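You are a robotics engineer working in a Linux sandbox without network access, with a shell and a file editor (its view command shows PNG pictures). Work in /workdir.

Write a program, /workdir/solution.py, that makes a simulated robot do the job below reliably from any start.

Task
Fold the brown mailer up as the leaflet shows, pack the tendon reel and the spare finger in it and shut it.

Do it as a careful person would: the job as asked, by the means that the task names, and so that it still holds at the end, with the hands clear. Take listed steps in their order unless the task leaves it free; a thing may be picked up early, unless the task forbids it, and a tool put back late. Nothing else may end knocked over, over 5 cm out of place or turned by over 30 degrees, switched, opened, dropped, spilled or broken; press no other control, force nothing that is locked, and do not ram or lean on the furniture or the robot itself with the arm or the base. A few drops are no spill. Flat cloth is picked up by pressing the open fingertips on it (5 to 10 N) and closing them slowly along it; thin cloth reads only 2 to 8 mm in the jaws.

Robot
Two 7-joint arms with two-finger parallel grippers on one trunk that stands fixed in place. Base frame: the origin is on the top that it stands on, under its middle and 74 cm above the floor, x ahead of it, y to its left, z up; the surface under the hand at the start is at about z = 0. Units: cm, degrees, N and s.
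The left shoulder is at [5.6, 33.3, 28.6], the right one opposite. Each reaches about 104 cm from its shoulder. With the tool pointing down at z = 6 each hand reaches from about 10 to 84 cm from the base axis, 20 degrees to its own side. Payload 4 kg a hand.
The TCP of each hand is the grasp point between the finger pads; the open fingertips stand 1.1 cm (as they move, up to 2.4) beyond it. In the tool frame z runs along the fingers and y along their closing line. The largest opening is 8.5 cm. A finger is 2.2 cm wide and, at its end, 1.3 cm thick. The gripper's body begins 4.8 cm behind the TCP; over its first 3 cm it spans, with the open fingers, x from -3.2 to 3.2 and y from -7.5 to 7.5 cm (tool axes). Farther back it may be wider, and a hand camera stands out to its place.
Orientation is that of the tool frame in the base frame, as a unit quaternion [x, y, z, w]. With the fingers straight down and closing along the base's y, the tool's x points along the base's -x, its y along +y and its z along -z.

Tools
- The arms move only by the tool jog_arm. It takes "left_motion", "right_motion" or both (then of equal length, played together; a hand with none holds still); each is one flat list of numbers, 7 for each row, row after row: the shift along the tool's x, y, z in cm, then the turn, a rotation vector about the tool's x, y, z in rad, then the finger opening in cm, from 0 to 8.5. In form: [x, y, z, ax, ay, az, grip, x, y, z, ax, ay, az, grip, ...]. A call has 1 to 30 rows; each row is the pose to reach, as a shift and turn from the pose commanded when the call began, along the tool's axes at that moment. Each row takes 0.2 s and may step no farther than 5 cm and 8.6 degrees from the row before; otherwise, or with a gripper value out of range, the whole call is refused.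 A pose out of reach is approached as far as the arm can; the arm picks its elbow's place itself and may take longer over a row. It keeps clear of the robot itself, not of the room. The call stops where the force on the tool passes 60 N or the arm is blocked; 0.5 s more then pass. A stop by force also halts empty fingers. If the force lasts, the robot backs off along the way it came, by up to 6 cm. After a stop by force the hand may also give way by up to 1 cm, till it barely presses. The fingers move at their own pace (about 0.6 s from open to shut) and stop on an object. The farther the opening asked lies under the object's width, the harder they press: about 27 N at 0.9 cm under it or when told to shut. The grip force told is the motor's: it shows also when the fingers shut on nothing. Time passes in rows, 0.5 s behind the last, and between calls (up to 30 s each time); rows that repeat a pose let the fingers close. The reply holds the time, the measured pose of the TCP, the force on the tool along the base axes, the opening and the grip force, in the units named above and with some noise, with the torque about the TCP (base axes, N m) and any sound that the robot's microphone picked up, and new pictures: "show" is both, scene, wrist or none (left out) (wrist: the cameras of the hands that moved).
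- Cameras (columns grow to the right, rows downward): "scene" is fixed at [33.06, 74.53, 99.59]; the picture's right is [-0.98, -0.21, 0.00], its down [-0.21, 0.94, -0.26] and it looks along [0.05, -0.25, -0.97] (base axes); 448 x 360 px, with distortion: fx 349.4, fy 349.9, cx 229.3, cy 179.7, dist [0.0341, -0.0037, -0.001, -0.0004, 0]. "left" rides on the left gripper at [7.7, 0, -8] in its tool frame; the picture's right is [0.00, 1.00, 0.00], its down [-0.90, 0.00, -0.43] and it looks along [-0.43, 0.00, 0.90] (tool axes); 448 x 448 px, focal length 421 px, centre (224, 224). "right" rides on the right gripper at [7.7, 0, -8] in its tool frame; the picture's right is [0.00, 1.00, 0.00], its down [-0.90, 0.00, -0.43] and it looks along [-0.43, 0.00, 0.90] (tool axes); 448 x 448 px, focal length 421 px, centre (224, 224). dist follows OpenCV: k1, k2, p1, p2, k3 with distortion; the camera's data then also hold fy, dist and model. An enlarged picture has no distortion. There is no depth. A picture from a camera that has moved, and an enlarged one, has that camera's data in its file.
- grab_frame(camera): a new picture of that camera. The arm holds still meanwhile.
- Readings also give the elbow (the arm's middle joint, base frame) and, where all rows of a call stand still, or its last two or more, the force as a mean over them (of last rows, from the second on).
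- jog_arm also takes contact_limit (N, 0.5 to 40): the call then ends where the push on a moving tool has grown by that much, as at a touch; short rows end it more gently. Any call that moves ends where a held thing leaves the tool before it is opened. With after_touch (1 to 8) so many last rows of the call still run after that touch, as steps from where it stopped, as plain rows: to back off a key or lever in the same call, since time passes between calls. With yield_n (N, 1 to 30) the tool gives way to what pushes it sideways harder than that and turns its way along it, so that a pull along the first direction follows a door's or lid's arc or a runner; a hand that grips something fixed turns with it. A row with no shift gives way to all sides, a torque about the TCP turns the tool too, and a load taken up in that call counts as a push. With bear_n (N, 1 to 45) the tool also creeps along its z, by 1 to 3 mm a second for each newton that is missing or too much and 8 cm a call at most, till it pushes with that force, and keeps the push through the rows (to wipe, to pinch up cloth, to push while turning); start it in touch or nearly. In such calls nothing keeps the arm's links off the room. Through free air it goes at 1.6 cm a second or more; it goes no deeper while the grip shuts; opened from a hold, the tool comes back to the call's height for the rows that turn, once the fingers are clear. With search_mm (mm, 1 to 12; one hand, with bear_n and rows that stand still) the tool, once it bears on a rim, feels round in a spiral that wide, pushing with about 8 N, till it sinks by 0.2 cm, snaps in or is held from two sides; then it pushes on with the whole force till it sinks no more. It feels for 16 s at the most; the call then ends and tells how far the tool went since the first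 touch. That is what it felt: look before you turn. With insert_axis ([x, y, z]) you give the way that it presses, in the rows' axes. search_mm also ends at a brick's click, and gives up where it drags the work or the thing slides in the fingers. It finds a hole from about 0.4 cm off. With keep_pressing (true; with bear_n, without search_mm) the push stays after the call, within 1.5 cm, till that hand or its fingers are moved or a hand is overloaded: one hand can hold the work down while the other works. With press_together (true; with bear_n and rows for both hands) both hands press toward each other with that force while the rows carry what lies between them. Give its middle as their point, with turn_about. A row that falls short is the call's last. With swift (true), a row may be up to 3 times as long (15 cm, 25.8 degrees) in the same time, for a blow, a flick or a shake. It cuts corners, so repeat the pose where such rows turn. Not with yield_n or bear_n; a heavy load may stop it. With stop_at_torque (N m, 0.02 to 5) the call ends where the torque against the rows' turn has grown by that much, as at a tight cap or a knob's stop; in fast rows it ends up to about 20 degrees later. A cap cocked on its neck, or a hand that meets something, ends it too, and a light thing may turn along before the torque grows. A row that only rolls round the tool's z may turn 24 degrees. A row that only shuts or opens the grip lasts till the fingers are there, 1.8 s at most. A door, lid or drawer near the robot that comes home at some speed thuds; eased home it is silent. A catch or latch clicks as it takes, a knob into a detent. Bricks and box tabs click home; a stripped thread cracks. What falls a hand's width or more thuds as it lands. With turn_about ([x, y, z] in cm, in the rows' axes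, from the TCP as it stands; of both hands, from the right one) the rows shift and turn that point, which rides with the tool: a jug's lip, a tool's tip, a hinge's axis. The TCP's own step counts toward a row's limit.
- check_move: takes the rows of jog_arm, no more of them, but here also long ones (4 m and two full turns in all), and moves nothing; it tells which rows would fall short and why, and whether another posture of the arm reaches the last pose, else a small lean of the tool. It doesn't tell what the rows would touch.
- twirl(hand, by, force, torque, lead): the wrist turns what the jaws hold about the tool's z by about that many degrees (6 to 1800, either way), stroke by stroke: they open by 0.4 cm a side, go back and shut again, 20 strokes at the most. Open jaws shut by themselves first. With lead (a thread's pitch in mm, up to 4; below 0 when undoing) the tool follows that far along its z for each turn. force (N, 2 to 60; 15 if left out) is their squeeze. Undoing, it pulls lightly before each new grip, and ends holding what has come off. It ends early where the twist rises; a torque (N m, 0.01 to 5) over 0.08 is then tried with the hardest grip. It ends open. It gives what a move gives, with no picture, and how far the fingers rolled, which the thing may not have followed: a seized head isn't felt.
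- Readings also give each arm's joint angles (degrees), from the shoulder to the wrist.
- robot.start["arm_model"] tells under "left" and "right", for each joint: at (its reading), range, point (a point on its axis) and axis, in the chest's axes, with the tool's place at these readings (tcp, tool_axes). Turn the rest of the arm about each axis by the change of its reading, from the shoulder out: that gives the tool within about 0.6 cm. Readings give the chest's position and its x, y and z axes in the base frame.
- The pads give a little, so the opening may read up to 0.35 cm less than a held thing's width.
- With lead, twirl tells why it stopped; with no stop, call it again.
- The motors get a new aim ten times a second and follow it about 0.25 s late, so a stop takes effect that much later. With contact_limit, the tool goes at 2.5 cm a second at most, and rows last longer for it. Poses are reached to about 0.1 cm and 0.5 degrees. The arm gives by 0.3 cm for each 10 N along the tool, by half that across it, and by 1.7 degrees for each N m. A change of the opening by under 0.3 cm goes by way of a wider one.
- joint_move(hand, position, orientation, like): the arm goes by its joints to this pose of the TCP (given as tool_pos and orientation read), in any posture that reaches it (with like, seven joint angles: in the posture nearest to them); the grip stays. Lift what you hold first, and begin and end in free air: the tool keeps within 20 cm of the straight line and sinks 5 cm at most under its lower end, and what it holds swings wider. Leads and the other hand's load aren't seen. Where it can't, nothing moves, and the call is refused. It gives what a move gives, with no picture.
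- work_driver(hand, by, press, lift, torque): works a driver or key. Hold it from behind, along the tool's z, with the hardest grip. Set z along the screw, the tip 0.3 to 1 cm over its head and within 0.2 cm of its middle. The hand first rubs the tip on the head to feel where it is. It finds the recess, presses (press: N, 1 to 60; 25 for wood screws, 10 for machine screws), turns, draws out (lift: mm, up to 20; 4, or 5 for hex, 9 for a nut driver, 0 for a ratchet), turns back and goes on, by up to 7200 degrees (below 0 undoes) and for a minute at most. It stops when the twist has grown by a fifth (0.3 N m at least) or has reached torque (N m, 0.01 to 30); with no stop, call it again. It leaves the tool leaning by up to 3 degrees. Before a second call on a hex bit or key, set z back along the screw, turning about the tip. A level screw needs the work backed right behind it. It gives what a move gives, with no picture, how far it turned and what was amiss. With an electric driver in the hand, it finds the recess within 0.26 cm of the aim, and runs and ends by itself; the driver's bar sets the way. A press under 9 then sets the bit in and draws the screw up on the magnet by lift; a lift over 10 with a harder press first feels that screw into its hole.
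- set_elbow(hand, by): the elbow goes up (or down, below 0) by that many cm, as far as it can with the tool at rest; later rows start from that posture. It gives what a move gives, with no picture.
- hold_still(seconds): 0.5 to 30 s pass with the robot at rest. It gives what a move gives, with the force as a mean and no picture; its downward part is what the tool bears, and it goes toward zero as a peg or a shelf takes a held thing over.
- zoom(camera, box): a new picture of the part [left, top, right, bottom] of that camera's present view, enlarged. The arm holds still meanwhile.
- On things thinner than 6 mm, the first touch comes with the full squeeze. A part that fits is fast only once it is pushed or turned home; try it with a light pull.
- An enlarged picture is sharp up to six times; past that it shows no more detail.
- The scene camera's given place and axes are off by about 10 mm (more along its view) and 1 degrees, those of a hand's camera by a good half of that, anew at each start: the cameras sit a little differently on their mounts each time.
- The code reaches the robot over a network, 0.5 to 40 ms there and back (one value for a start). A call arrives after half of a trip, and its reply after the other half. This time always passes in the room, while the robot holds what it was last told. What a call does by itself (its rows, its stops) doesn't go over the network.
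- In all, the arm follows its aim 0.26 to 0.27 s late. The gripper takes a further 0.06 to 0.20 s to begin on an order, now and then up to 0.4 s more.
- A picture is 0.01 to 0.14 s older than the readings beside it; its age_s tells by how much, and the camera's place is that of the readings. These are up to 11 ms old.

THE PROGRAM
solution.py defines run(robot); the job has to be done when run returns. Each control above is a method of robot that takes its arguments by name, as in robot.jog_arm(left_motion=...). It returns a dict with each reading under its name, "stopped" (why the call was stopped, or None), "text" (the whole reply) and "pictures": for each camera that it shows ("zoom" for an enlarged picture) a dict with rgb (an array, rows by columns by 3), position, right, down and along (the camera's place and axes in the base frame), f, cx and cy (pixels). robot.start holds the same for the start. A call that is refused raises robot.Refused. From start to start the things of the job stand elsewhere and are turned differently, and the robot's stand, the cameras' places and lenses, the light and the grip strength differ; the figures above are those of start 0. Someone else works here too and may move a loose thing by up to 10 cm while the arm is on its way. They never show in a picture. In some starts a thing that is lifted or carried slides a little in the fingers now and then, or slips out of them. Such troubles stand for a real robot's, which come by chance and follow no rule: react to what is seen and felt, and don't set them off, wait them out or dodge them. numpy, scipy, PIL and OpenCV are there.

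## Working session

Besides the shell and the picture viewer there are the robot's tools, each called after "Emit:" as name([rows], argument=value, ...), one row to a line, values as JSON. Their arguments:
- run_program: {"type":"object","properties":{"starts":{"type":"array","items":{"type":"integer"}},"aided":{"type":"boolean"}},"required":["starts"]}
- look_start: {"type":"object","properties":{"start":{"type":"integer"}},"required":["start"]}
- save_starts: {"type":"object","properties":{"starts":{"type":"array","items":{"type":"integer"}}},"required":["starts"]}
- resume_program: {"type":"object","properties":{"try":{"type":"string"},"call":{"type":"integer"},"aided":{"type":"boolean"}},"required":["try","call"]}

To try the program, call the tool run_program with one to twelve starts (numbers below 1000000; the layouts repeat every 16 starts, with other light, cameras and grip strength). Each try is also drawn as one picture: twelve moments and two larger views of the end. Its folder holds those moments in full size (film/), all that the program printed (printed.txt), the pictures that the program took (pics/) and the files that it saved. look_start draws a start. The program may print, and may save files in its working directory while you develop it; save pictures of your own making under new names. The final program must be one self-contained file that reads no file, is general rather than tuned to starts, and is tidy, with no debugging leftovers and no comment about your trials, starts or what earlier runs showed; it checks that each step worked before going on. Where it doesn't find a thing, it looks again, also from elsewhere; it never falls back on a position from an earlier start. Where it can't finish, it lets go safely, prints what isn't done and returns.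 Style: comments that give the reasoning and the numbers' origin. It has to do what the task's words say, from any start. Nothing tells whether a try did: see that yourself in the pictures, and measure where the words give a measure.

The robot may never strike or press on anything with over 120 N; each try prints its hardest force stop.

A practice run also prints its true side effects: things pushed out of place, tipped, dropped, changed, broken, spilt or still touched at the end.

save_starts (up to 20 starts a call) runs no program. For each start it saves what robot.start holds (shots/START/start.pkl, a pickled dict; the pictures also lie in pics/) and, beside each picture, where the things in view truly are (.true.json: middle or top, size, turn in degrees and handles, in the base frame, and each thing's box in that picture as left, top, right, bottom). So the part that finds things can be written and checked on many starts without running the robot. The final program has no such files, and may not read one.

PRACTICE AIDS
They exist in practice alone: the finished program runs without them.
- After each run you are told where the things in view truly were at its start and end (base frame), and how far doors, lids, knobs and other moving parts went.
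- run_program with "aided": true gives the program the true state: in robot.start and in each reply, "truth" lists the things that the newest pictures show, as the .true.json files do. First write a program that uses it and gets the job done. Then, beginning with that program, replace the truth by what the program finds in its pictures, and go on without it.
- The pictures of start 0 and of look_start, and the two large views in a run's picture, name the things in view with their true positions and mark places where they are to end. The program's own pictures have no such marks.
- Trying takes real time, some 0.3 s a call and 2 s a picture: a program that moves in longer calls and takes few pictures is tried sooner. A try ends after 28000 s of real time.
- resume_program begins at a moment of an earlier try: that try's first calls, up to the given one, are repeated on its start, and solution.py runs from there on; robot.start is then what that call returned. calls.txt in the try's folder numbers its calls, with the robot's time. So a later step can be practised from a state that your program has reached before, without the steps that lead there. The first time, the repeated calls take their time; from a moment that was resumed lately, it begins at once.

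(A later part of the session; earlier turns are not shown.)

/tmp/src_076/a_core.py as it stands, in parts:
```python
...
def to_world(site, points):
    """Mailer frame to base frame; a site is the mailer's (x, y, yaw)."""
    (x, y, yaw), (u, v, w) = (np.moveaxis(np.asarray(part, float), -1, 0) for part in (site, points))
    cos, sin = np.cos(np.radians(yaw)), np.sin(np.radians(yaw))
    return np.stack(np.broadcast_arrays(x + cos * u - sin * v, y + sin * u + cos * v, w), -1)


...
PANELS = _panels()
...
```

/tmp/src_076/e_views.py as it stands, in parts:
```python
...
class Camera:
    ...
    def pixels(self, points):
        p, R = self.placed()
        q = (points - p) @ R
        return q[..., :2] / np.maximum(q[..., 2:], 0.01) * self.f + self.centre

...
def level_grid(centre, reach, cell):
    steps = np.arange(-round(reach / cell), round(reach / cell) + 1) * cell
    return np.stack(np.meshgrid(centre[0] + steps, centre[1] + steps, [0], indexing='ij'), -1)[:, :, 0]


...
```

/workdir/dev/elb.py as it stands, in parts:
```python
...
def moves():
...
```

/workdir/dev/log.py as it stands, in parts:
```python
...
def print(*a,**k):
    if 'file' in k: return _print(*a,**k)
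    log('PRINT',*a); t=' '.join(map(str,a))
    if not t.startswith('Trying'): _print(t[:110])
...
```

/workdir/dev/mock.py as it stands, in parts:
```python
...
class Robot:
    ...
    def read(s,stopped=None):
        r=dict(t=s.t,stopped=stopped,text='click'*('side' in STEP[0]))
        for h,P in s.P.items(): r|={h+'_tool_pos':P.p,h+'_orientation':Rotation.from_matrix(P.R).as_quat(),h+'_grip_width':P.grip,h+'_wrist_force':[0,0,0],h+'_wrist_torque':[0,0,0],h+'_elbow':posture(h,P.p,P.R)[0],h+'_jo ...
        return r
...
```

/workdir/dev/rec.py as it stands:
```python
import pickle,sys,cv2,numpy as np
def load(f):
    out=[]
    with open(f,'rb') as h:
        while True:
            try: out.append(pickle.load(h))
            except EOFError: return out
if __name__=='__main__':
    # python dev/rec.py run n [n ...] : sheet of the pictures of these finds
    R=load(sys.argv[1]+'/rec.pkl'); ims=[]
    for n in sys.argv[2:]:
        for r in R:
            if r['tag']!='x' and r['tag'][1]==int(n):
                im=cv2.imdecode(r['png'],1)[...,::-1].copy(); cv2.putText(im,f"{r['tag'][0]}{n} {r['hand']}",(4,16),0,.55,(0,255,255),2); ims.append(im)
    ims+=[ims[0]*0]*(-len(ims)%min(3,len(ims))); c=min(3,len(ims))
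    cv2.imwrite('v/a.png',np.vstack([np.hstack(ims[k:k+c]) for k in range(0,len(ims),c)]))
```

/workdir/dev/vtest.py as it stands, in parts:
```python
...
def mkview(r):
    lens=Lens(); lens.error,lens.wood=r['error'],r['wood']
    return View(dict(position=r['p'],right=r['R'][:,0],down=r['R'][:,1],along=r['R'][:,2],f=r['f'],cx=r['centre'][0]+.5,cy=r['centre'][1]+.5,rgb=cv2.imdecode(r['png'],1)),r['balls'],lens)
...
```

View /workdir/v/a.png

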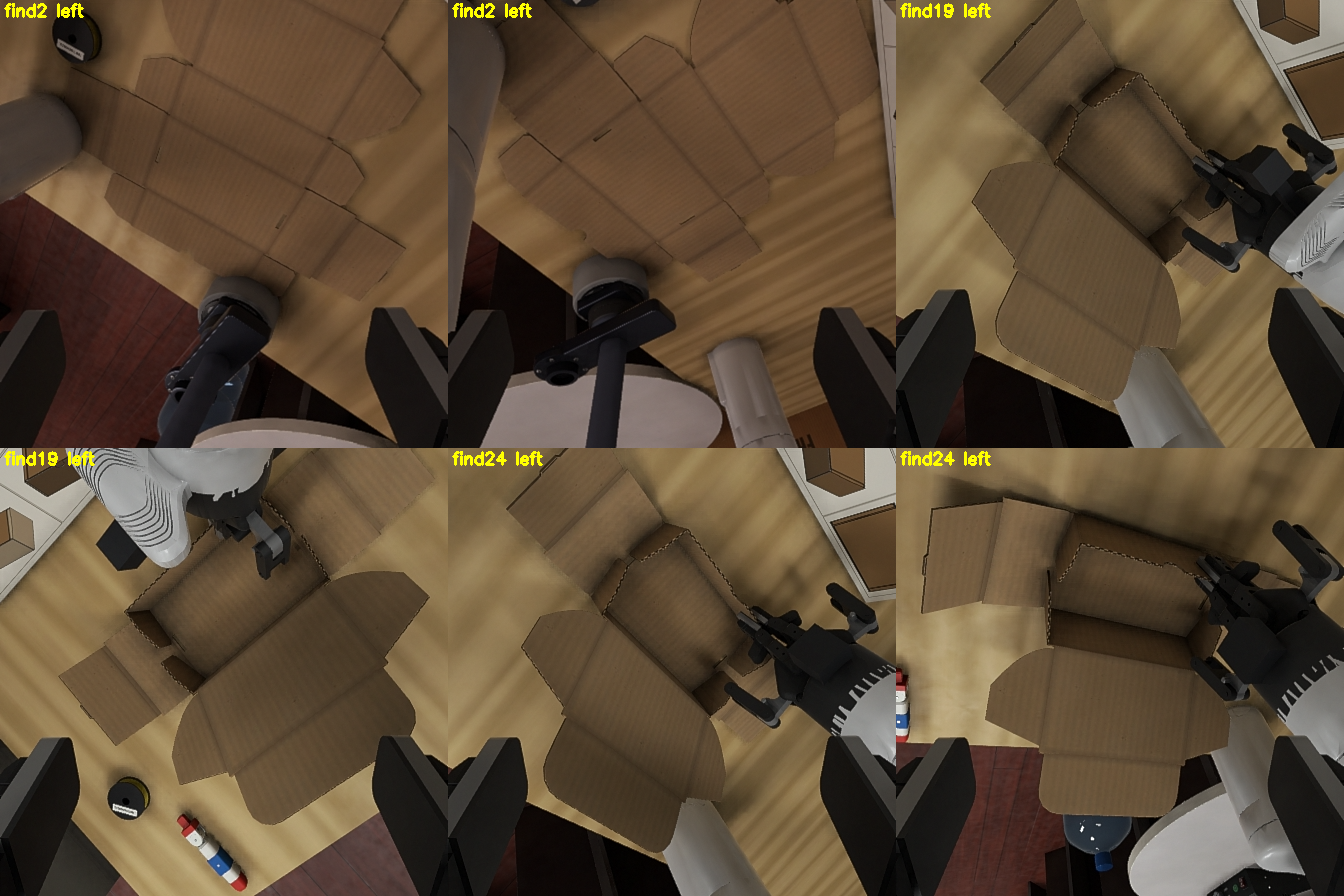

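```bash
cd /workdir; sed -n 140,156p runs/076_start55/calls.txt | cut -c1-260; ls runs/076_start55 runs/076_start55/film; python - <<'E'
import sys; sys.path.insert(0,'dev')
from rec import load
import numpy as np
np.set_printoptions(precision=2,suppress=True,linewidth=200)
for run,lo,hi in (('076_start55',144,152),('076_start50',124,131)):
  for n,c,k,aim,b4,af,st in load(f'runs/{run}/moves.pkl'):
    if lo<=n<=hi: print(run,n,c,{q:(v if not q.endswith('motion') else len(v)//7) for q,v in k.items()},af['left_tool_pos'],st)
E
python dev/rec.py runs/076_start55 6 7 8
```

```text
140 270.6 s grab_frame
141 272.1 s jog_arm
142 273.9 s jog_arm
143 277.0 s jog_arm
144 278.4 s jog_arm
145 279.8 s jog_arm
146 281.6 s jog_arm
147 289.2 s jog_arm
148 295.9 s jog_arm
149 302.6 s jog_arm
150 307.4 s jog_arm
151 308.8 s jog_arm
152 310.6 s jog_arm
153 311.9 s jog_arm
154 312.9 s jog_arm
155 315.1 s jog_arm
156 317.9 s jog_arm
runs/076_start55:
calls.txt
film
film.png
log.txt
moves.pkl
pics
printed.txt
rec.pkl
solution.py
state0.pkl
state1.pkl
state2.pkl

runs/076_start55/film:
00_0s.png
01_42s.png
02_85s.png
03_110s.png
04_173s.png
05_253s.png
06_365s.png
07_534s.png
08_741s.png
09_884s.png
10_1059s.png
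11_1179s.png
076_start55 144 jog_arm {'right_motion': 4, 'bear_n': 36, 'insert_axis': [0.34244482053692693, -0.026345277831701302, 0.9391684999101076], 'keep_pressing': True} [37.37, 44.87, 24.48] None
076_start55 145 jog_arm {'left_motion': 1, 'contact_limit': 5} [37.09, 45.34, 21.39] None
076_start55 146 jog_arm {'left_motion': 27} [25.95, 47.93, 14.75] None
076_start55 147 jog_arm {'left_motion': 30, 'bear_n': 35, 'insert_axis': [-1.1828760910089685e-16, 8.062982490545357e-19, 1.0000000000000007]} [25.75, 47.95, 6.49] None
076_start55 148 jog_arm {'left_motion': 30, 'bear_n': 35, 'insert_axis': [-1.1828760910089685e-16, 8.062982490545357e-19, 1.0000000000000007]} [25.63, 47.97, 3.0] None
076_start55 149 jog_arm {'left_motion': 15} [38.45, 45.16, 22.59] None
076_start55 150 jog_arm {'right_motion': 6, 'bear_n': 2.5, 'insert_axis': [0.3422670721117307, -0.03720606534229683, 0.9388657838316441]} [38.45, 45.16, 22.54] stopped in row 5 (right hand): the held thing left the tool; the commanded pose is now the measured one
076_start55 151 jog_arm {'right_motion': 6, 'bear_n': 2.5, 'insert_axis': [0.3422670721117307, -0.03720606534229683, 0.9388657838316441]} [38.45, 45.16, 22.54] None
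076_start55 152 jog_arm {'right_motion': 4} [38.45, 45.16, 22.54] None
076_start50 124 jog_arm {'right_motion': 4, 'bear_n': 36, 'insert_axis': [0.3439789166126548, -0.017371490986372397, 0.9388166680597947], 'keep_pressing': True} [41.43, 42.95, 24.03] None
076_start50 125 jog_arm {'left_motion': 1, 'contact_limit': 5} [40.47, 43.59, 21.07] None
076_start50 126 jog_arm {'left_motion': 27} [28.74, 47.5, 15.13] None
076_start50 127 jog_arm {'left_motion': 30, 'bear_n': 35, 'insert_axis': [-3.739621653882114e-17, 5.596741677265158e-17, 0.9999999999999994]} [28.75, 47.6, 12.0] None
076_start50 128 jog_arm {'left_motion': 30, 'bear_n': 35, 'insert_axis': [-3.739621653882114e-17, 5.596741677265158e-17, 0.9999999999999994]} [28.76, 47.65, 11.98] None
076_start50 129 jog_arm {'left_motion': 13} [40.89, 43.56, 22.67] None
076_start50 130 jog_arm {'right_motion': 6, 'bear_n': 2.5, 'insert_axis': [0.3438321697718005, -0.02753105194538537, 0.9386274448410276]} [40.89, 43.58, 22.63] stopped in row 5 (right hand): the held thing left the tool; the commanded pose is now the measured one
076_start50 131 jog_arm {'right_motion': 6, 'bear_n': 2.5, 'insert_axis': [0.3438321697718005, -0.02753105194538537, 0.9386274448410276]} [40.89, 43.58, 22.63] None
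```

View /workdir/v/a.png

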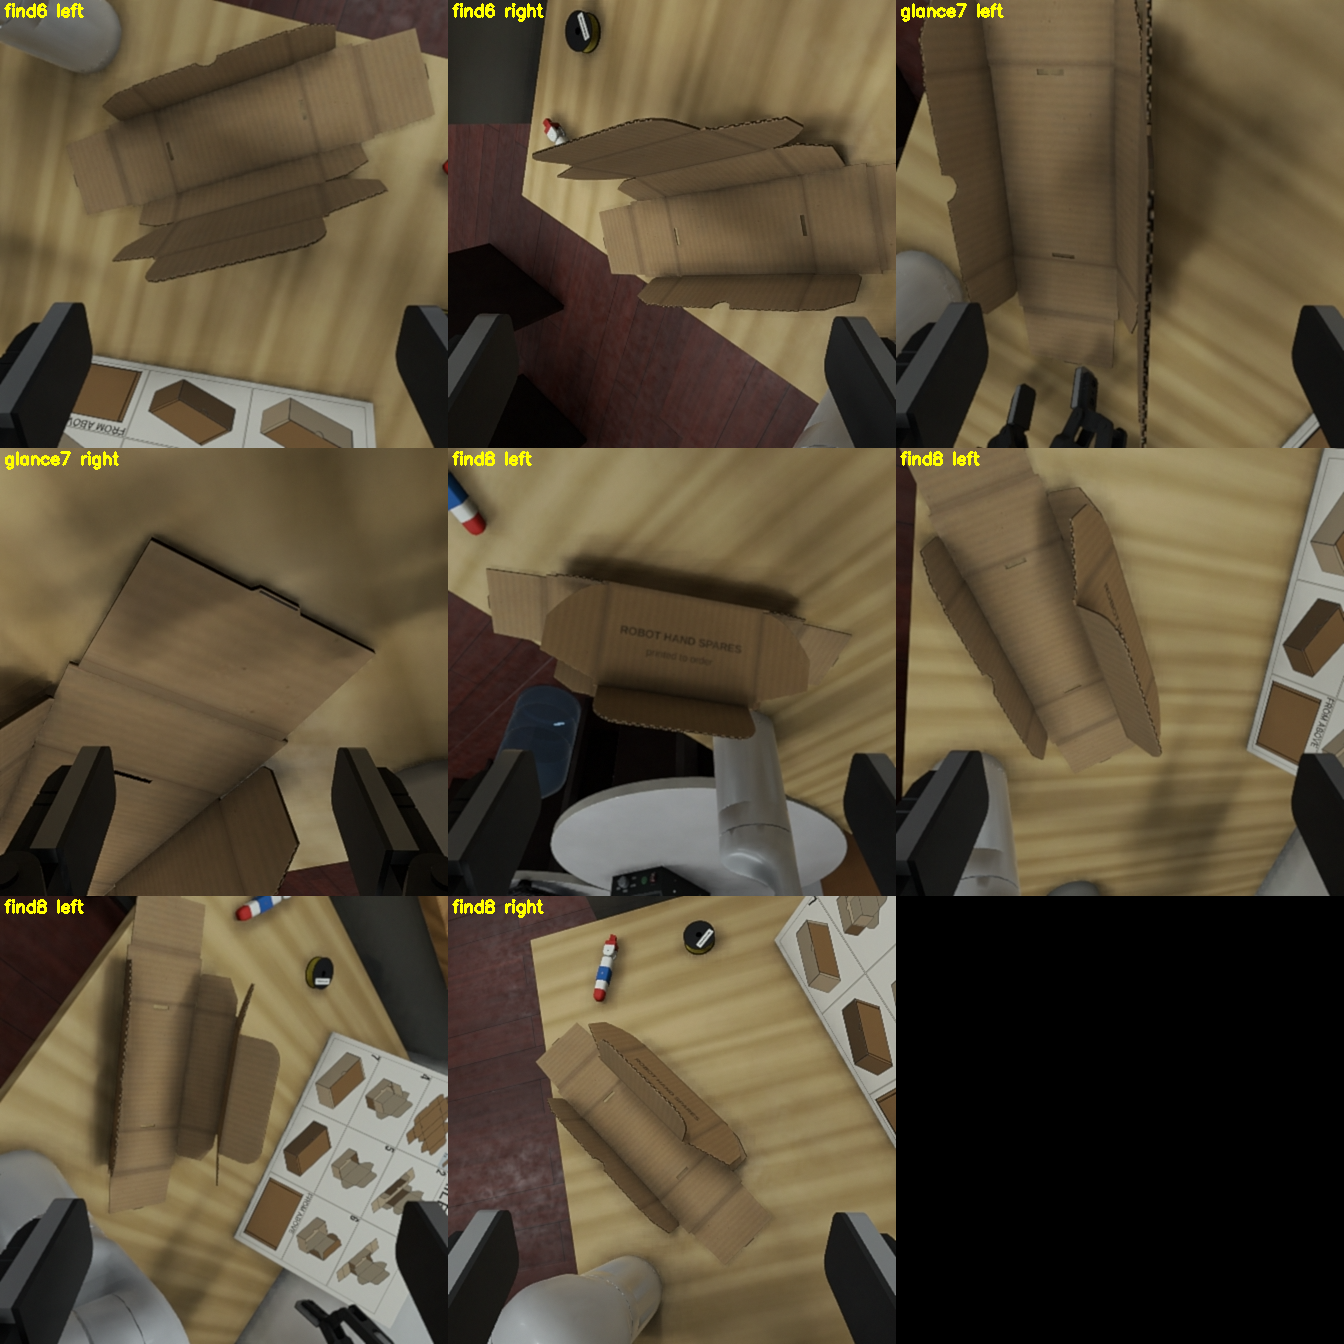

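```bash
cd /workdir; cat src/c_plan.py | sed -n 1,330p
```

```text
# ---------------------------------------------------------------------------- the room

Thing = namedtuple('Thing', 'site size')           # lying on the table: (x, y, yaw) and its box


def to_local(site, points):
    return (np.asarray(points, float) - [site[0], site[1], 0]) @ rot(Z, site[2])


class Table(namedtuple('Table', 'yaw low high')):
    """Its extent along its own axes; its +Y is towards the wall."""

    def depth(self, points):
        """How far inside its edge."""
        q = to_local((0, 0, self.yaw), points)[..., :2]
        return np.minimum(q - self.low, self.high - q).min(-1)


def box_distance(points, low, high):
    beyond = np.maximum(np.subtract(low, points), points - high)
    return norm(np.maximum(beyond, 0)) + np.minimum(beyond.max(-1), 0)


def rod_distance(points, a, b, radius):
    a, b = np.array(a, float), np.array(b, float)
    along = np.clip((points - a) @ (b - a) / ((b - a) @ (b - a)), 0, 1)
    return norm(points - a - along[..., None] * (b - a)) - radius


class Room:
    """Distance to everything that must not be touched, kept on a grid."""
    CORNER, CELL, SHAPE = (-66, -105, 0), 1.5, (112, 141, 56)

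    def __init__(self, table=None, leaflet=None):
        self.table, self.leaflet = table, leaflet
        slabs = [self.distances(self.cells(slice(k, k + 8))) for k in range(0, self.SHAPE[0], 8)]
        self.trunk, self.own, self.furniture = (np.concatenate(parts, dtype='f4') for parts in zip(*slabs))
        self.set_things([])

    def cells(self, along_x=slice(None), along_z=slice(None)):
        x, y, z = (corner + self.CELL * np.arange(size) for corner, size in zip(self.CORNER, self.SHAPE))
        return np.stack(np.meshgrid(x[along_x], y, z[along_z], indexing='ij'), -1)

    def distances(self, p):
        """To the trunk, to the trunk and the arms' columns, and to the furniture."""
        table, leaflet = self.table, self.leaflet
        columns = [rod_distance(p, shoulder - 40 * Z, shoulder, 4.7) for shoulder in SHOULDER.values()]
        trunk = [np.maximum(norm(p[..., :2] + (1.5, 0)) - 4.6, p[..., 2] - 9),    # its foot,
                 box_distance(p, (-12, -3, 8), (8, 3, 13)),                       # its bracket
                 rod_distance(p, (-1, 0, 10), (-22, 0, 75), 3.5)]                 # and its pole
        around = [np.full(p.shape[:-1], 99.)]
        if leaflet is not None:                                                   # an easel leaning back
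            q = to_local(leaflet, p)
            around.append(np.maximum(box_distance(q, (-21.3, -9.8, -9), (21.3, 300, 27)),
                                     -(q[..., 1] + 9.8) * 0.87 + q[..., 2] * 0.49))
        if table is not None:
            # The wall is behind the table.  At either end, a counter of the usual size (90 cm high,
            # 62 deep) may stand against that wall, with jars on it a hand's length from its edge.
            q = to_local((0, 0, table.yaw), p) - [0, table.high[1], 0]
            q[..., 0] = np.maximum(q[..., 0] - table.high[0], table.low[0] - q[..., 0])
            around += [-q[..., 1], box_distance(q, (2.5, -63, -9), (300, 99, 16.5)), box_distance(q, (14, -60, -9), (300, 99, 38))]
        return [np.minimum.reduce(parts) for parts in (trunk, trunk + columns, around)]

    def set_things(self, things):
        self.around = self.furniture.copy()
        for thing in things:
            q = to_local(thing.site, self.cells(along_z=slice(12)))
            half = np.array(thing.size) / 2
            near = box_distance(q, -half * [1, 1, 9], half * [1, 1, 2])
            self.around[:, :, :12] = np.minimum(self.around[:, :, :12], near)
        self.grid = np.minimum(self.own, self.around)

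    def gap(self, points, grid=None):
        """Interpolated between the cells; OpenCV does that for two axes many times faster than SciPy."""
        x, y, z = (np.clip((np.asarray(points)[..., k].astype('f4').ravel() - self.CORNER[k]) / self.CELL, 0, size - 1.05)
                   for k, size in enumerate(self.SHAPE))
        sheet, width = (self.grid if grid is None else grid).reshape(-1, self.SHAPE[2]), min(len(x), 4096)
        if not width:
            return np.zeros(np.shape(points)[:-1])
        columns, rows = (np.resize(part, (-(-len(x) // width), width)) for part in (z, y + np.floor(x) * self.SHAPE[1]))
        near, far = (cv2.remap(sheet[skip:], columns, rows, cv2.INTER_LINEAR).ravel()[:len(x)] for skip in (0, self.SHAPE[1]))
        return (near + (far - near) * (x - np.floor(x))).reshape(np.shape(points)[:-1])

    def arm_gap(self, balls, first=0):
        """The two balls next to the shoulder are left out: they always overlap its own column."""
        keep = np.r_[first:len(BALLS) + 5, -3:0]
        return (self.gap(balls[..., keep, :]) - ARM_RADII[keep]).min(-1)


# ---------------------------------------------------------------------------- choosing strokes and sites

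def placed(sites, poses):
    """Poses of the mailer frame in the base frame; arrays of sites and of poses broadcast."""
    sites = np.asarray(sites, float)
    turn = rot(Z, sites[..., 2])
    return Pose(apply(turn, poses.p) + sites * [1, 1, 0], turn @ poses.R, poses.grip)


def shifted(poses, by):
    return [pose._replace(p=pose.p + by) for pose in poses]


def picked(poses, *index):
    return Pose(*(part[index] for part in poses))


def comfort(room, hand, poses, spare=1.):
    """Least margin of each pose, to the joints' limits and (less some cm to spare) to the room."""
    ease = posture(hand, poses.p, poses.R)[2]
    fine = ease > 0
    balls = arm_balls(hand, poses.p[fine], poses.R[fine], np.broadcast_to(poses.grip, ease.shape)[fine])[0]
    ease[fine] = np.minimum(ease[fine], room.arm_gap(balls) - spare)
    return ease


def margins(room, step, sites, worker, wanted=0.):
    """Margins of a step's strokes and of its holds at each site; over 3 cm is as good as any.

    Whatever has fallen below the wanted margin is not looked at any further.
    """
    strokes = np.tile(np.minimum(3 * step.stroke_room, step.limit[worker]), (len(sites), 1))
    for key in range(step.keys.p.shape[1]):
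        i, j = np.nonzero(strokes > wanted)
        strokes[i, j] = np.minimum(strokes[i, j], comfort(room, worker, placed(sites[i], picked(step.keys, j, key))))
    if step.kind == 'wall':                                       # it begins at table height: best not at the table's edge
        beside = placed(sites[:, None], picked(step.keys, slice(None), 1))
        support = room.table.depth(beside.p + beside.R[..., 2] * 2.4)
        strokes = np.minimum(strokes, 0.4 + np.maximum(abs(support + 1) - 2.2, 0))
    if not step.may_hold:
        return strokes, np.full((len(sites), 1), 3.)
    holds = np.minimum(3 * step.hold_room, 3) * ((strokes > wanted) @ (2 * step.apart > wanted))
    for poses in (step.hovers, step.hold_poses):
        i, j = np.nonzero(holds > wanted)
        poses = placed(sites[i], picked(poses, j))
        holds[i, j] = np.minimum(holds[i, j], comfort(room, OTHER[worker], poses))
    pressing = np.array([hold.kind in ('base', 'flap') for hold in step.holds])[j]
    holds[i, j] = np.minimum(holds[i, j], np.where(pressing, room.table.depth(poses.p + poses.R[..., 2] * 2) - 4.5, 3))
    return strokes, holds


def best_margin(room, step, sites, wanted):
    """For each site, the margin of the step's best pair of stroke and hold."""
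    best = np.full(len(sites), -9.)
    for worker, k in itertools.product(HANDS, range(0, len(sites), 300)):
        strokes, holds = margins(room, step.prepare(), sites[k:k + 300], worker, wanted)
        for i in np.nonzero((strokes.max(1) > wanted) & (holds.max(1) > wanted))[0]:
            best[k + i] = max(best[k + i], np.minimum(np.minimum(strokes[i, :, None], holds[i]), 2 * step.apart).max())
    return best


Plan = namedtuple('Plan', 'margin worker number stroke hold')


def plans(room, step, site, held=None):
    """The ways to do a step where the mailer lies, best first; `held` is the (hand, hold) in use."""
    @functools.cache
    def working(worker, i):
        poses = placed(site, stacked(step.strokes[i]))
        return comfort(room, worker, poses).min(), arm_balls(worker, *poses)[0][::4]

    options = []
    for worker in HANDS:
        (strokes,), (holds,) = margins(room, step.prepare(), site[None], worker)
        for i in np.nonzero(strokes > 0)[0]:
            strokes[i] = min(strokes[i], working(worker, i)[0])
        pairs = np.minimum(np.minimum(strokes[:, None], holds), 2 * step.apart)
        merit = pairs + 0.15 * (strokes[:, None] + holds + np.minimum(step.apart, 4)) - step.twist / 60
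        merit -= 0.03 * lean_of(step.keys.R[:, 2, None])          # upright is surer
        for hand, number in step.tried:                           # what has failed is likely to fail again
            merit -= (hand == worker) * (0.3 + (np.arange(len(strokes))[:, None] == number))
        if step.may_hold:
            merit -= 0.01 * lean_of(step.hold_poses.R)
            merit += [held is not None and held[0] != worker and held[1] is hold for hold in step.holds]
        options += [(-merit[i, j], pairs[i, j], worker, i, j) for i, j in zip(*np.nonzero(pairs > 0))]
    for _, margin, worker, i, j in sorted(options)[:200]:
        if step.may_hold:
            one, other = working(worker, i)[1], arm_balls(OTHER[worker], *placed(site, step.holds[j].pose))[0]
            links = slice(len(BALLS), None)
            if min(balls_gap(one, ARM_RADII, other[links], LINK_RADII).min(),
                   balls_gap(one[:, links], LINK_RADII, other, ARM_RADII).min()) < 2.5:
                continue
        yield Plan(margin, worker, i, step.strokes[i], step.holds[j])


class Slides:
    """All the sites that the card can be slid to without brushing anything, and the ways there."""
    CELL, TURN = 1.0, 5

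    def __init__(self, room, site, folds, tight=False):
        self.room, reach = room, 47 if tight else 32
        rim = np.concatenate([on_panel(name, along_outline(panel.outline, 3), folds) for name, panel in PANELS.items()])
        self.rim = rim[np.unique((rim / 1.5).round(), axis=0, return_index=True)[1]]
        steps = np.arange(-reach, reach + 1) * self.CELL
        # A flat blank can only be drawn along under the fingertips, which does not turn it.
        turns = np.arange(0, 360, self.TURN) if 'front wall' in folds else [0]
        self.sites = site + np.stack(np.meshgrid(steps, steps, turns, indexing='ij'), -1)
        self.start, self.pinched = np.array(site, float), 'front wall' in folds
        dots, unheld = raised_dots(folds), raised_dots(folds, set(PANELS) - {'front wall'})
        self.holds = [hold for hold in HOLDS if hold.kind in (('pinch',) if self.pinched else ('base', 'flap'))
                      and min(hand_gap(hold.pose._replace(grip=hold.hover.grip), dots, slice(2, None)),
                              hand_gap(hold.pose, unheld), hand_gap(hold.hover, dots)) > 0.4]
        # A flat flap fits under an arm's column, but is only taken there if it starts there or room is tight.
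        flat = self.rim[:, 2] < 0.5
        tight = tight or (flat.any() and self.clearance(self.start, room.own, self.rim[flat]) < 0.15)
        parts = (room.around, self.rim), (room.own, self.rim[~flat]), (room.trunk if tight else room.own, self.rim[flat])
        self.tests = [(grid, rim, self.clearance(self.start, grid, rim) - 0.15) for grid, rim in parts if len(rim)]
        free = np.stack([self.is_clear(layer) for layer in np.moveaxis(self.sites, 2, 0)], -1)
        regions = ndimage.label(np.tile(free, 3), np.ones((3, 3, 3)))[0]      # three times round, as yaws wrap
        free = (regions == regions[reach, reach, len(turns)]).reshape(*free.shape[:2], 3, -1).any(2) & free
        free[free] = self.can_hold(self.sites[free])
        index = np.arange(free.size).reshape(free.shape)
        links = []
        for move in itertools.product((-1, 0, 1), repeat=3):
            if move > (0, 0, 0) and abs(move[2]) < len(turns):
                neighbour = np.roll(index, move, (0, 1, 2))
                both = free & free.flat[neighbour]
                both[[0, -1]] = both[:, [0, -1]] = False
                cost = norm(np.multiply(move, (self.CELL, self.CELL, self.TURN * 0.2)))
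                links.append((index[both], neighbour[both], np.full(both.sum(), cost)))
        a, b, cost = map(np.concatenate, zip(*links))
        self.cost, self.previous = dijkstra(sparse.csr_matrix((cost, (a, b)), shape=(free.size,) * 2), False,
                                            index[reach, reach, 0], return_predecessors=True)
        self.coarse = (index[2::3, 2::3, ::2] if len(turns) > 1 else index[::2, ::2]).ravel()
        self.sites = self.sites.reshape(-1, 3)

    def clearance(self, sites, grid=None, rim=None):
        return self.room.gap(to_world(sites[..., None, :], self.rim if rim is None else rim), grid).min(-1)

    def is_clear(self, sites):
        """A card that starts close to something may take a while to get clear."""
        corners = to_world(sites[..., None, :], np.pad(PANELS['base'].outline, ((0, 0), (0, 1))))
        support = self.room.table.depth(corners)
        away = norm((sites - self.start)[..., :2]) + abs(wrap((sites - self.start)[..., 2])) * 0.2
        free = (support.mean(-1) > 4) | (away < 6)
        for grid, rim, at_start in self.tests:
            free[free] = self.clearance(sites[free], grid, rim) > np.minimum(at_start + 0.08 * away[free], 1.2)
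        return free

    def hold_margin(self, hand, hold, sites):
        poses = placed(sites, hold.pose._replace(grip=np.full(len(sites), hold.pose.grip)))
        support = 9 if self.pinched else self.room.table.depth(poses.p + poses.R[..., 2] * 2) - 4.5
        return np.minimum(comfort(self.room, hand, poses), support)

    def can_hold(self, sites):
        found = site_distance(sites, self.start) < 0.1
        for hold, hand in itertools.product(sorted(self.holds, key=lambda hold: hold.pose.R[2, 2]), HANDS):
            if not found.all():
                found[~found] = self.hold_margin(hand, hold, sites[~found]) > 0.8
        return found

    def route(self, goal):
        """Sites along the way to one of self.sites, with the grid's stairs cut off."""
        cells = [goal]
        while self.previous[cells[-1]] >= 0:
            cells.append(self.previous[cells[-1]])
        sites = self.sites[cells[::-1]]
        sites[:, 2] = np.unwrap(sites[:, 2], period=360)
        route, k = [sites[0]], 0
        while k < len(sites) - 1:
            for j in range(len(sites) - 1, k, -1):
                line = np.linspace(sites[k], sites[j], j - k + 1)[1:]
                if j == k + 1 or (self.is_clear(line).all() and self.can_hold(line).all()):
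                    break
            route += list(np.linspace(sites[k], sites[j], 3 * (j - k) + 1)[1:])
            k = j
        return np.array(route)


def site_distance(a, b):
    """Five degrees count as much as a centimetre."""
    change = np.subtract(a, b)
    return np.hypot(norm(change[..., :2]), wrap(change[..., 2]) * 0.2)


def better_site(room, slides, steps, wanted, to_pick=()):
    """The index of the reachable site that suits the longest run of the coming steps, or None.

    The box keeps a hand's width from the points `to_pick`, if it can.
    """
    cells = np.nonzero(np.isfinite(slides.cost))[0]
    cells = cells if len(cells) < 1500 else np.intersect1d(cells, slides.coarse)
    cells = cells[slides.clearance(slides.sites[cells]) > np.clip(slides.clearance(slides.start) - 0.15, 0.5, 1.2)]
    for site in steps[0].barred:
        cells = cells[site_distance(slides.sites[cells], site) > 7]
    for point in to_pick:
        roomy = norm(to_world(slides.sites[cells, None], slides.rim)[..., :2] - point[:2]).min(-1) > 10
        cells = cells[roomy] if roomy.sum() > 50 else cells
    least, runs = np.full(len(cells), 2.), []
    for step in steps:
        least = np.minimum(least, best_margin(room, step, slides.sites[cells], wanted))
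        cells, least = cells[least > wanted], least[least > wanted]
        if not len(cells):
            break
        inland = np.minimum(room.table.depth(slides.sites[cells] * [1, 1, 0]), 10)   # a slip should leave it on the table
        order = np.argsort(slides.cost[cells] * 0.02 - least - 0.08 * inland)
        runs.append(cells[order[:45:3]])
        cells, least = cells[order[:1500]], least[order[:1500]]
    for count in range(len(runs), 0, -1):                         # so far the arms were looked at one by one
        for cell in runs[count - 1]:
            found = (next(plans(room, step, slides.sites[cell]), None) for step in steps[:count])
            if all(plan and plan.margin > wanted for plan in found):
                return cell
    return None


# ---------------------------------------------------------------------------- ways through free air

def polar(hand, pose):
    """A pose as heading and distance from the arm's column, height, lean (2) and roll.

    The roll is counted as the last joint counts it, so that straight lines in these numbers
    never run through that joint's end.
    """
    offset, axis = pose.p - SHOULDER[hand], pose.R[:, 2]
    lean = lean_of(pose.R) * -axis[:2] / (norm(axis[:2]) + 1e-12)
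    straight = leaned(pose.R, lean + 1e-12, -norm(lean))
    elbow, wrist, _ = posture(hand, pose.p, pose.R)
    joint = heading((wrist - elbow) @ pose.R)
    roll = joint + wrap(heading(straight[:, 0]) - heading(offset) - joint)
    return np.array([heading(offset), norm(offset[:2]), pose.p[2], *lean, roll])


def from_polar(hand, rows, grip):
    rows = np.asarray(rows, float)
    p = SHOULDER[hand] * [1, 1, 0] + rot(Z, rows[:, 0])[..., 0] * rows[:, 1:2] + rows[:, 2:3] * Z
    lean = Rotation.from_rotvec(np.radians(np.stack([-rows[:, 4], rows[:, 3], 0 * rows[:, 0]], -1))).as_matrix()
    return Pose(p, lean @ upright(rows[:, 0] + rows[:, 5]), np.full(len(rows), grip))
```

```bash
cd /workdir; ls runs/076_start44/film; python - <<'E'
import cv2,glob,numpy as np
f=sorted(glob.glob('runs/076_start44/film/*.png')); ims=[cv2.imread(x) for x in f[2:6]]; print(ims[0].shape)
cv2.imwrite('v/a.png',np.vstack([np.hstack(ims[:2]),np.hstack(ims[2:])]))
import sys; sys.path.insert(0,'dev')
from rec import load
for n,c,k,aim,b4,af,st in load('runs/076_start44/moves.pkl'):
    if 86<=n<=93: print(n,c,{q:(v if not q.endswith('motion') else len(v)//7) for q,v in k.items()},af['right_tool_pos'],af['right_orientation'],st)
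E
```

```text
00_0s.png
01_25s.png
02_49s.png
03_75s.png
04_98s.png
05_124s.png
06_171s.png
07_213s.png
08_271s.png
09_354s.png
10_435s.png
11_546s.png
(400, 640, 3)
86 jog_arm {'right_motion': 2, 'contact_limit': 5} [13.68, 15.01, 5.22] [0.831, -0.556, -0.001, 0.001] None
87 jog_arm {'right_motion': 6} [14.5, 15.5, 5.34] [0.832, -0.555, 0.0, 0.0] None
88 jog_arm {'right_motion': 30} [-2.21, 18.89, 5.27] [0.807, 0.59, 0.022, 0.026] None
89 jog_arm {'right_motion': 2} [-6.53, 18.71, 6.18] [0.757, 0.653, 0.011, -0.002] stopped in row 2 (right hand): the held thing left the tool; the commanded pose is now the measured one
90 jog_arm {'right_motion': 2} [-6.44, 18.8, 5.86] [0.756, 0.655, 0.001, -0.007] None
91 jog_arm {'right_motion': 5} [-5.33, 18.34, 4.94] [0.755, 0.655, 0.001, 0.001] None
92 jog_arm {'right_motion': 4} [-5.32, 18.25, 11.92] [0.755, 0.655, 0.0, 0.0] None
93 jog_arm {'right_motion': 9} [13.64, 4.38, 26.84] [0.778, 0.628, -0.001, 0.002] None
```

View /workdir/v/a.png

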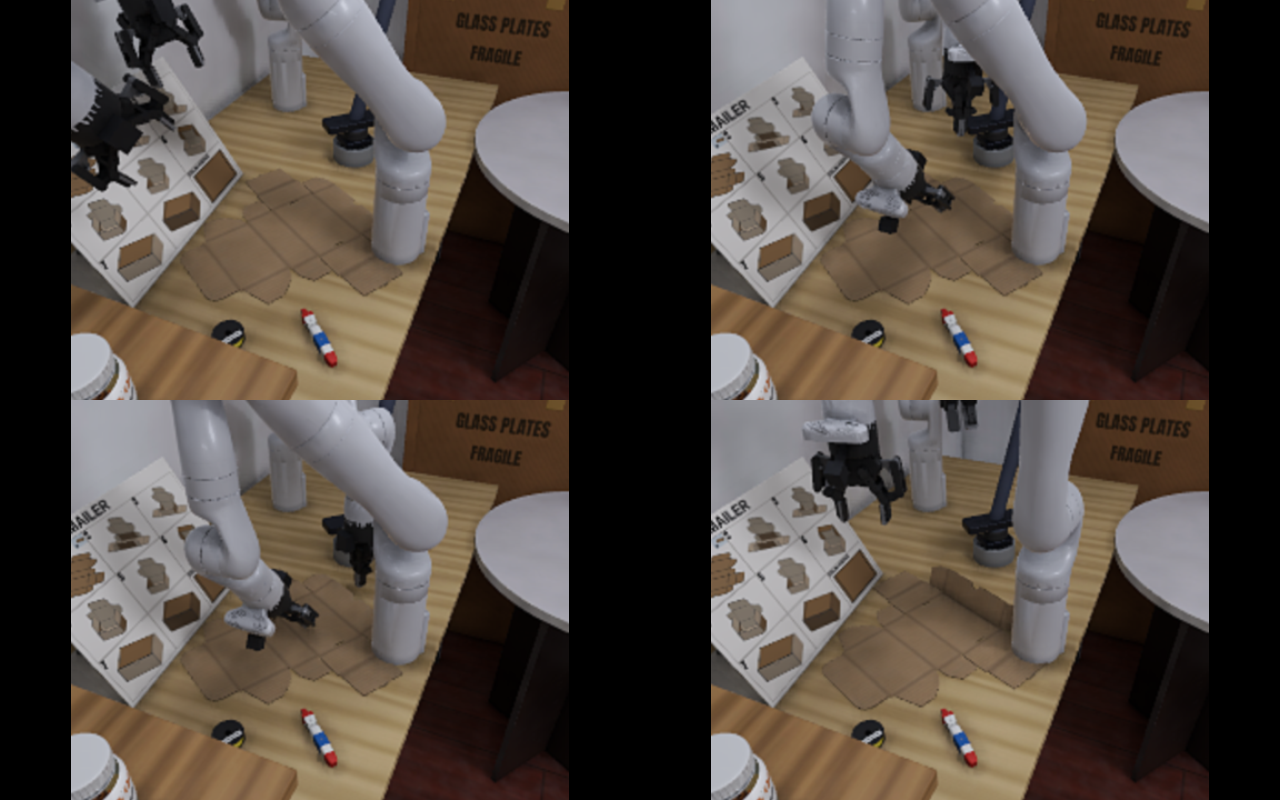

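```bash
cd /workdir; python - <<'E'
import cv2,glob,numpy as np
f=sorted(glob.glob('runs/076_start44/film/*.png')); ims=[cv2.imread(x) for x in f[6:8]]
cv2.imwrite('v/a.png',np.hstack(ims))
E
cat dev/st.py; sed -n 140,305p src/a_core.py
```

```text
# load a state file into a Job without a robot:  j,steps=load('runs/074_start43/state12.pkl')
import sys,glob,pickle,time
for f in sorted(glob.glob('/workdir/src/[a-g]_*.py')): exec(compile(open(f).read(),f,'exec'))
np.set_printoptions(precision=1,suppress=True,linewidth=200)
def load(path):
    D=pickle.load(open(path,'rb'))
    class R: start=D['reading']
    j=Job(R); j.room=j.arms.room=Room(Table(*D['table']),D['leaflet']); j.site,j.folds,j.seen=D['site'],D['folds'],D['seen']
    for i in LOOKS: j.note(i,D['lying'].get(i.name))
    j.packed=[i for i in LOOKS if i not in j.lying]
    return j,leaflet_steps()[D['k']:]
    """Points round a closed polygon, about so far apart."""
    ends = np.roll(outline, -1, 0)
    return np.concatenate([np.linspace(a, b, int(np.ceil(norm(b - a) / spacing)), endpoint=False)
                           for a, b in zip(outline, ends)])


def within(outline, points, margin=0.):
    contour = outline.astype('f4')
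    return np.array([cv2.pointPolygonTest(contour, (float(x), float(y)), True) > margin for x, y in points], bool)


def spread_over(outline):
    """Rim and face of a panel as points, closer together than the hand's thinnest link (1.3)."""
    low, high = outline.min(0), outline.max(0)
    grid = np.mgrid[low[0]:high[0]:1.1, low[1]:high[1]:1.1].reshape(2, -1).T
    return np.concatenate([along_outline(outline, 0.8), grid[within(outline, grid, 0.4)]])


DOTS = {name: spread_over(panel.outline) for name, panel in PANELS.items()}


def _lineage(name):
    return (*_lineage(PANELS[name].parent), name) if name else ()


LINEAGE = {name: _lineage(name) for name in PANELS}              # the creases between the table and a panel


@functools.lru_cache(maxsize=4096)
def _placement(name, *angles):
    if name is None:
        return SAME, np.zeros(3)
    parent, crease, out, _ = PANELS[name]
    (R, t), turn = _placement(parent, *angles[:-1]), rot((out[1], -out[0], 0), angles[-1])
    pivot = out * crease + Z * CARD / 2
    return R @ turn, R @ (pivot - turn @ pivot) + t


def placement(name, folds):
    """(R, t) that take a panel from the flat blank to where these fold angles put it."""
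    return _placement(name, *(float(folds.get(crease, 0)) for crease in LINEAGE[name]))


def on_panel(name, flat, folds, level=CARD / 2):
    """Where points of the flat blank are; level 0 is the outer face and CARD the inner one."""
    R, t = placement(name, folds)
    flat = np.asarray(flat, float)
    return flat @ R[:, :2].T + R[:, 2] * level + t


def raised_dots(folds, names=PANELS):
    """Points of the card that stand above the table, in the mailer frame."""
    dots = np.concatenate([on_panel(name, DOTS[name], folds) for name in names])
    return np.concatenate([dots[dots[:, 2] > 0.5], [[0, 0, -99]]])


# ---------------------------------------------------------------------------- hand and arm
# Sizes in the tool frame, from side views of the gripper and from touching the table with it.

PAD_X, PAD_Y = 1.1, 0.72                  # half width and thickness of a fingertip
OPEN = 8.5
Pose = namedtuple('Pose', 'p R grip')


def tip_z(grip):
    """How far the fingertips stand beyond the TCP; they swing back as they open."""
    return np.interp(grip, [0, 2, 4, 6, 8.5], [2.4, 2.43, 2.25, 1.87, 1.09])


@functools.lru_cache(maxsize=256)
def hand_boxes(grip):
    """The hand as boxes (x0, x1, |y|0, |y|1, z0, z1); the first two are the finger's end."""
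    t, h = tip_z(grip), grip / 2
    return np.array([
        (-1.1, 1.1, h, h + 0.72, t - 3.7, t),                    # pad
        (-0.8, 0.8, h + 0.6, h + 1.4, t - 3.6, t - 0.55),        # back of the finger
        (-1.95, 1.95, h + 0.1, h + 1.7, t - 4.8, t - 3.3),       # its joint
        (-0.8, 0.8, h + 1.4, h + 3.1, t - 5.7, t - 4.1),         # its lever
        (-1.95, 1.95, h * 0.7, h + 1.3, -6.5, t - 4.6),          # inner link
        (-1.3, 1.3, 6.0, 7.45, -6.5, -2.9),                      # outer link: stays out when shut
        (-1.95, 1.95, -1, 2.8, -6.5, -4.8),                      # palm
        (-1.95, 1.95, -1, 7.0, -9.7, -6.3),
        (-5.3, 0, -1, 1.6, -12.5, -8.3),                         # plug
        (-4.0, 4.0, -1, 4.0, -31, -9.5),                         # body and wrist
        (4.0, 10.6, -1, 1.6, -13, -8.0),                         # hand camera
        (3.0, 8.4, -1, 4.9, -17.5, -13.8)], 'f4')                # the wrist's own camera housing


def hand_gap(pose, dots, parts=slice(None)):
    """Least distance, axis by axis, from some parts of the hand to a set of points; 3 cm at most."""
    q = (pose.R.T @ dots.T - (pose.p @ pose.R)[:, None]).astype('f4')
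    q[1] = abs(q[1])
    q = q[:, None, (abs(q[0] - 2.6) < 11) & (q[1] < 10.5) & (q[2] < 5.5)]
    b = hand_boxes(pose.grip)[parts].T[:, :, None]
    return float(np.maximum(b[0::2] - q, q - b[1::2]).max(0).min(initial=3))


def lowest_link(pose):
    """Height of the hand's lowest point other than the fingers' ends."""
    b = hand_boxes(pose.grip)[2:]
    x, y, z = pose.R[2]
    return pose.p[2] + ((b[:, :2] * x).min(1) - b[:, 3] * abs(y) + (b[:, 4:] * z).min(1)).min()


# The same hand as balls (x, y, z, radius) for the rougher tests against the room and the other arm.
BALLS = np.array([(0, s * y, z, r) for s in (1, -1)
                  for y, z, r in ((0.6, 1.0, 1.3), (1.2, -2.0, 2.2), (6.7, -4.0, 1.5), (5.8, -7.6, 2.4))]
                 + [(0, 0, -7, 3.4), (-0.6, 0, -11.5, 5.0), (8.5, 0, -10.2, 2.6), (6, 2.6, -15.6, 2.9),
                    (6, -2.6, -15.6, 2.9), (0, 0, -18, 4.5), (0, 0, -24.5, 4.9), (0, 0, -31, 6.0)])
BALL_SPREAD = np.zeros(len(BALLS))
BALL_SPREAD[[0, 1, 4, 5]] = 0.5, 0.5, -0.5, -0.5                 # the fingers' balls move with the opening
LINK_RADII = np.array([5.3] * 10)
ARM_RADII = np.concatenate([BALLS[:, 3], LINK_RADII])

# The arm, from robot.start['arm_model']: shoulder, upper arm, forearm, wrist centre to TCP.
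SHOULDER = {'left': np.array([6, 33, 28.58]), 'right': np.array([6, -33, 28.58])}
UPPER_ARM, FOREARM, WRIST = 42.08, 31.43, 30.95


def hand_balls(p, R, grip):
    fixed = (R.reshape(-1, 3) @ BALLS[:, :3].T).reshape(*R.shape[:-1], len(BALLS))
    spread = R[..., 1:2] * np.asarray(grip)[..., None, None] * BALL_SPREAD
    return np.swapaxes(p[..., None] + fixed + spread, -1, -2)


def posture(hand, p, R):
    """Elbow, wrist and ease of the arm with its elbow up, as the robot carries it.

    Ease is the least margin to a joint's limit, in cm or in steps of 3 to 5 degrees; it is
    negative where the pose should not be asked for.
    """
    axis = R[..., 2]
    wrist = p - WRIST * axis
    span = norm(wrist - SHOULDER[hand])
    towards = (wrist - SHOULDER[hand]) / span[..., None]
    level = norm(towards[..., :2]) + 1e-9
    cosine = np.clip((UPPER_ARM ** 2 + span ** 2 - FOREARM ** 2) / (2 * UPPER_ARM * span), -1, 1)
    up = (Z - towards * towards[..., 2:]) / level[..., None]
    elbow = SHOULDER[hand] + UPPER_ARM * (towards * cosine[..., None] + up * np.sqrt(1 - cosine ** 2)[..., None])
    fore = np.einsum('...i,...ij->...j', unit(wrist - elbow), R)     # the forearm in tool axes
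    bend = np.degrees(np.arccos(np.clip(fore[..., 2], -1, 1)))       # joint 6
    roll = heading(fore)                                             # joint 7
    sideways = (towards[..., 0] * axis[..., 1] - towards[..., 1] * axis[..., 0]) / level
    under = (unit(wrist - elbow) * up).sum(-1) * (axis * towards).sum(-1) \
        - (unit(wrist - elbow) * towards).sum(-1) * (axis * up).sum(-1)
    twist = np.degrees(np.arctan2(abs(sideways), under))             # joint 5
    ease = np.minimum.reduce([71.5 - span, span - 25.5, span * level - 12,
                              (113 - bend) / 3, (bend - 14) / 3, (160 - abs(roll)) / 4, (110 - twist) / 5,
                              (165 - abs(heading(towards))) / 5])
    return elbow, wrist, ease


def arm_balls(hand, p, R, grip, elbow=None):
    """Centres of the balls of hand, forearm and upper arm (ARM_RADII), and the arm's ease."""
    usual, wrist, ease = posture(hand, p, R)
    elbow = (usual if elbow is None else elbow)[..., None, :]
    fore = elbow + (wrist[..., None, :] - elbow) * np.linspace(0, 0.8, 5)[:, None]
    upper = SHOULDER[hand] + (elbow - SHOULDER[hand]) * np.linspace(0.17, 0.83, 5)[:, None]
    return np.concatenate([hand_balls(p, R, grip), fore, upper], -2), ease


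def balls_gap(a, a_radii, b, b_radii):
    """Least gap between two sets of balls; leading axes broadcast."""
    squared = (a ** 2).sum(-1)[..., :, None] + (b ** 2).sum(-1)[..., None, :] - 2 * a @ np.swapaxes(b, -1, -2)
    return (np.sqrt(np.maximum(squared, 0)) - a_radii[:, None] - b_radii).min((-1, -2))
```

View /workdir/v/a.png

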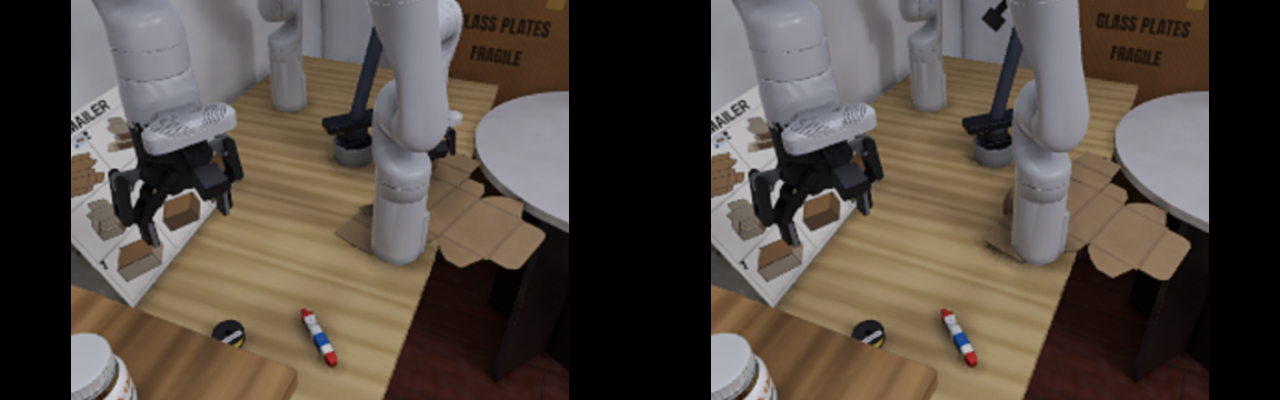

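```bash
cd /workdir; cat > /tmp/rect.py <<'E'
import sys; sys.argv=sys.argv[:1]
exec(open('/workdir/dev/vtest.py').read().split("if __name__")[0])
R=[r for r in load('runs/076_start44/rec.pkl') if r['tag']!='x' and r['tag'][1] in (4,5)]
print(len(R))
ims=[]
for r in R[:6]:
    v=mkview(r); g=level_grid((-15,25),45,0.2)[::-1,::-1]
    im=cv2.remap(v.rgb,v.pixels(g).astype('f4'),None,cv2.INTER_LINEAR)[...,::-1].copy()
    site=np.array([-5.6,21.9,30])
    for n,p in PANELS.items():
        q=to_world(site,np.pad(p.outline,((0,0),(0,1))))
        cv2.polylines(im,[np.c_[(25+45-q[:,1])/.2,(-15+45-q[:,0])/.2].astype(np.int32)],True,(0,255,0),1)
    ims.append(im); print(v.p)
cv2.imwrite('v/a.png',np.vstack([np.hstack(ims[:3]),np.hstack(ims[3:6])]))
E
python /tmp/rect.py
```

```text
8
[-18.6  21.3  49. ]
[ 8.4 18.7 37.6]
[12.   8.6 45.5]
[-8.8 25.  56. ]
[-23.2  27.3  46.9]
[-23.5  10.5  46.6]
```

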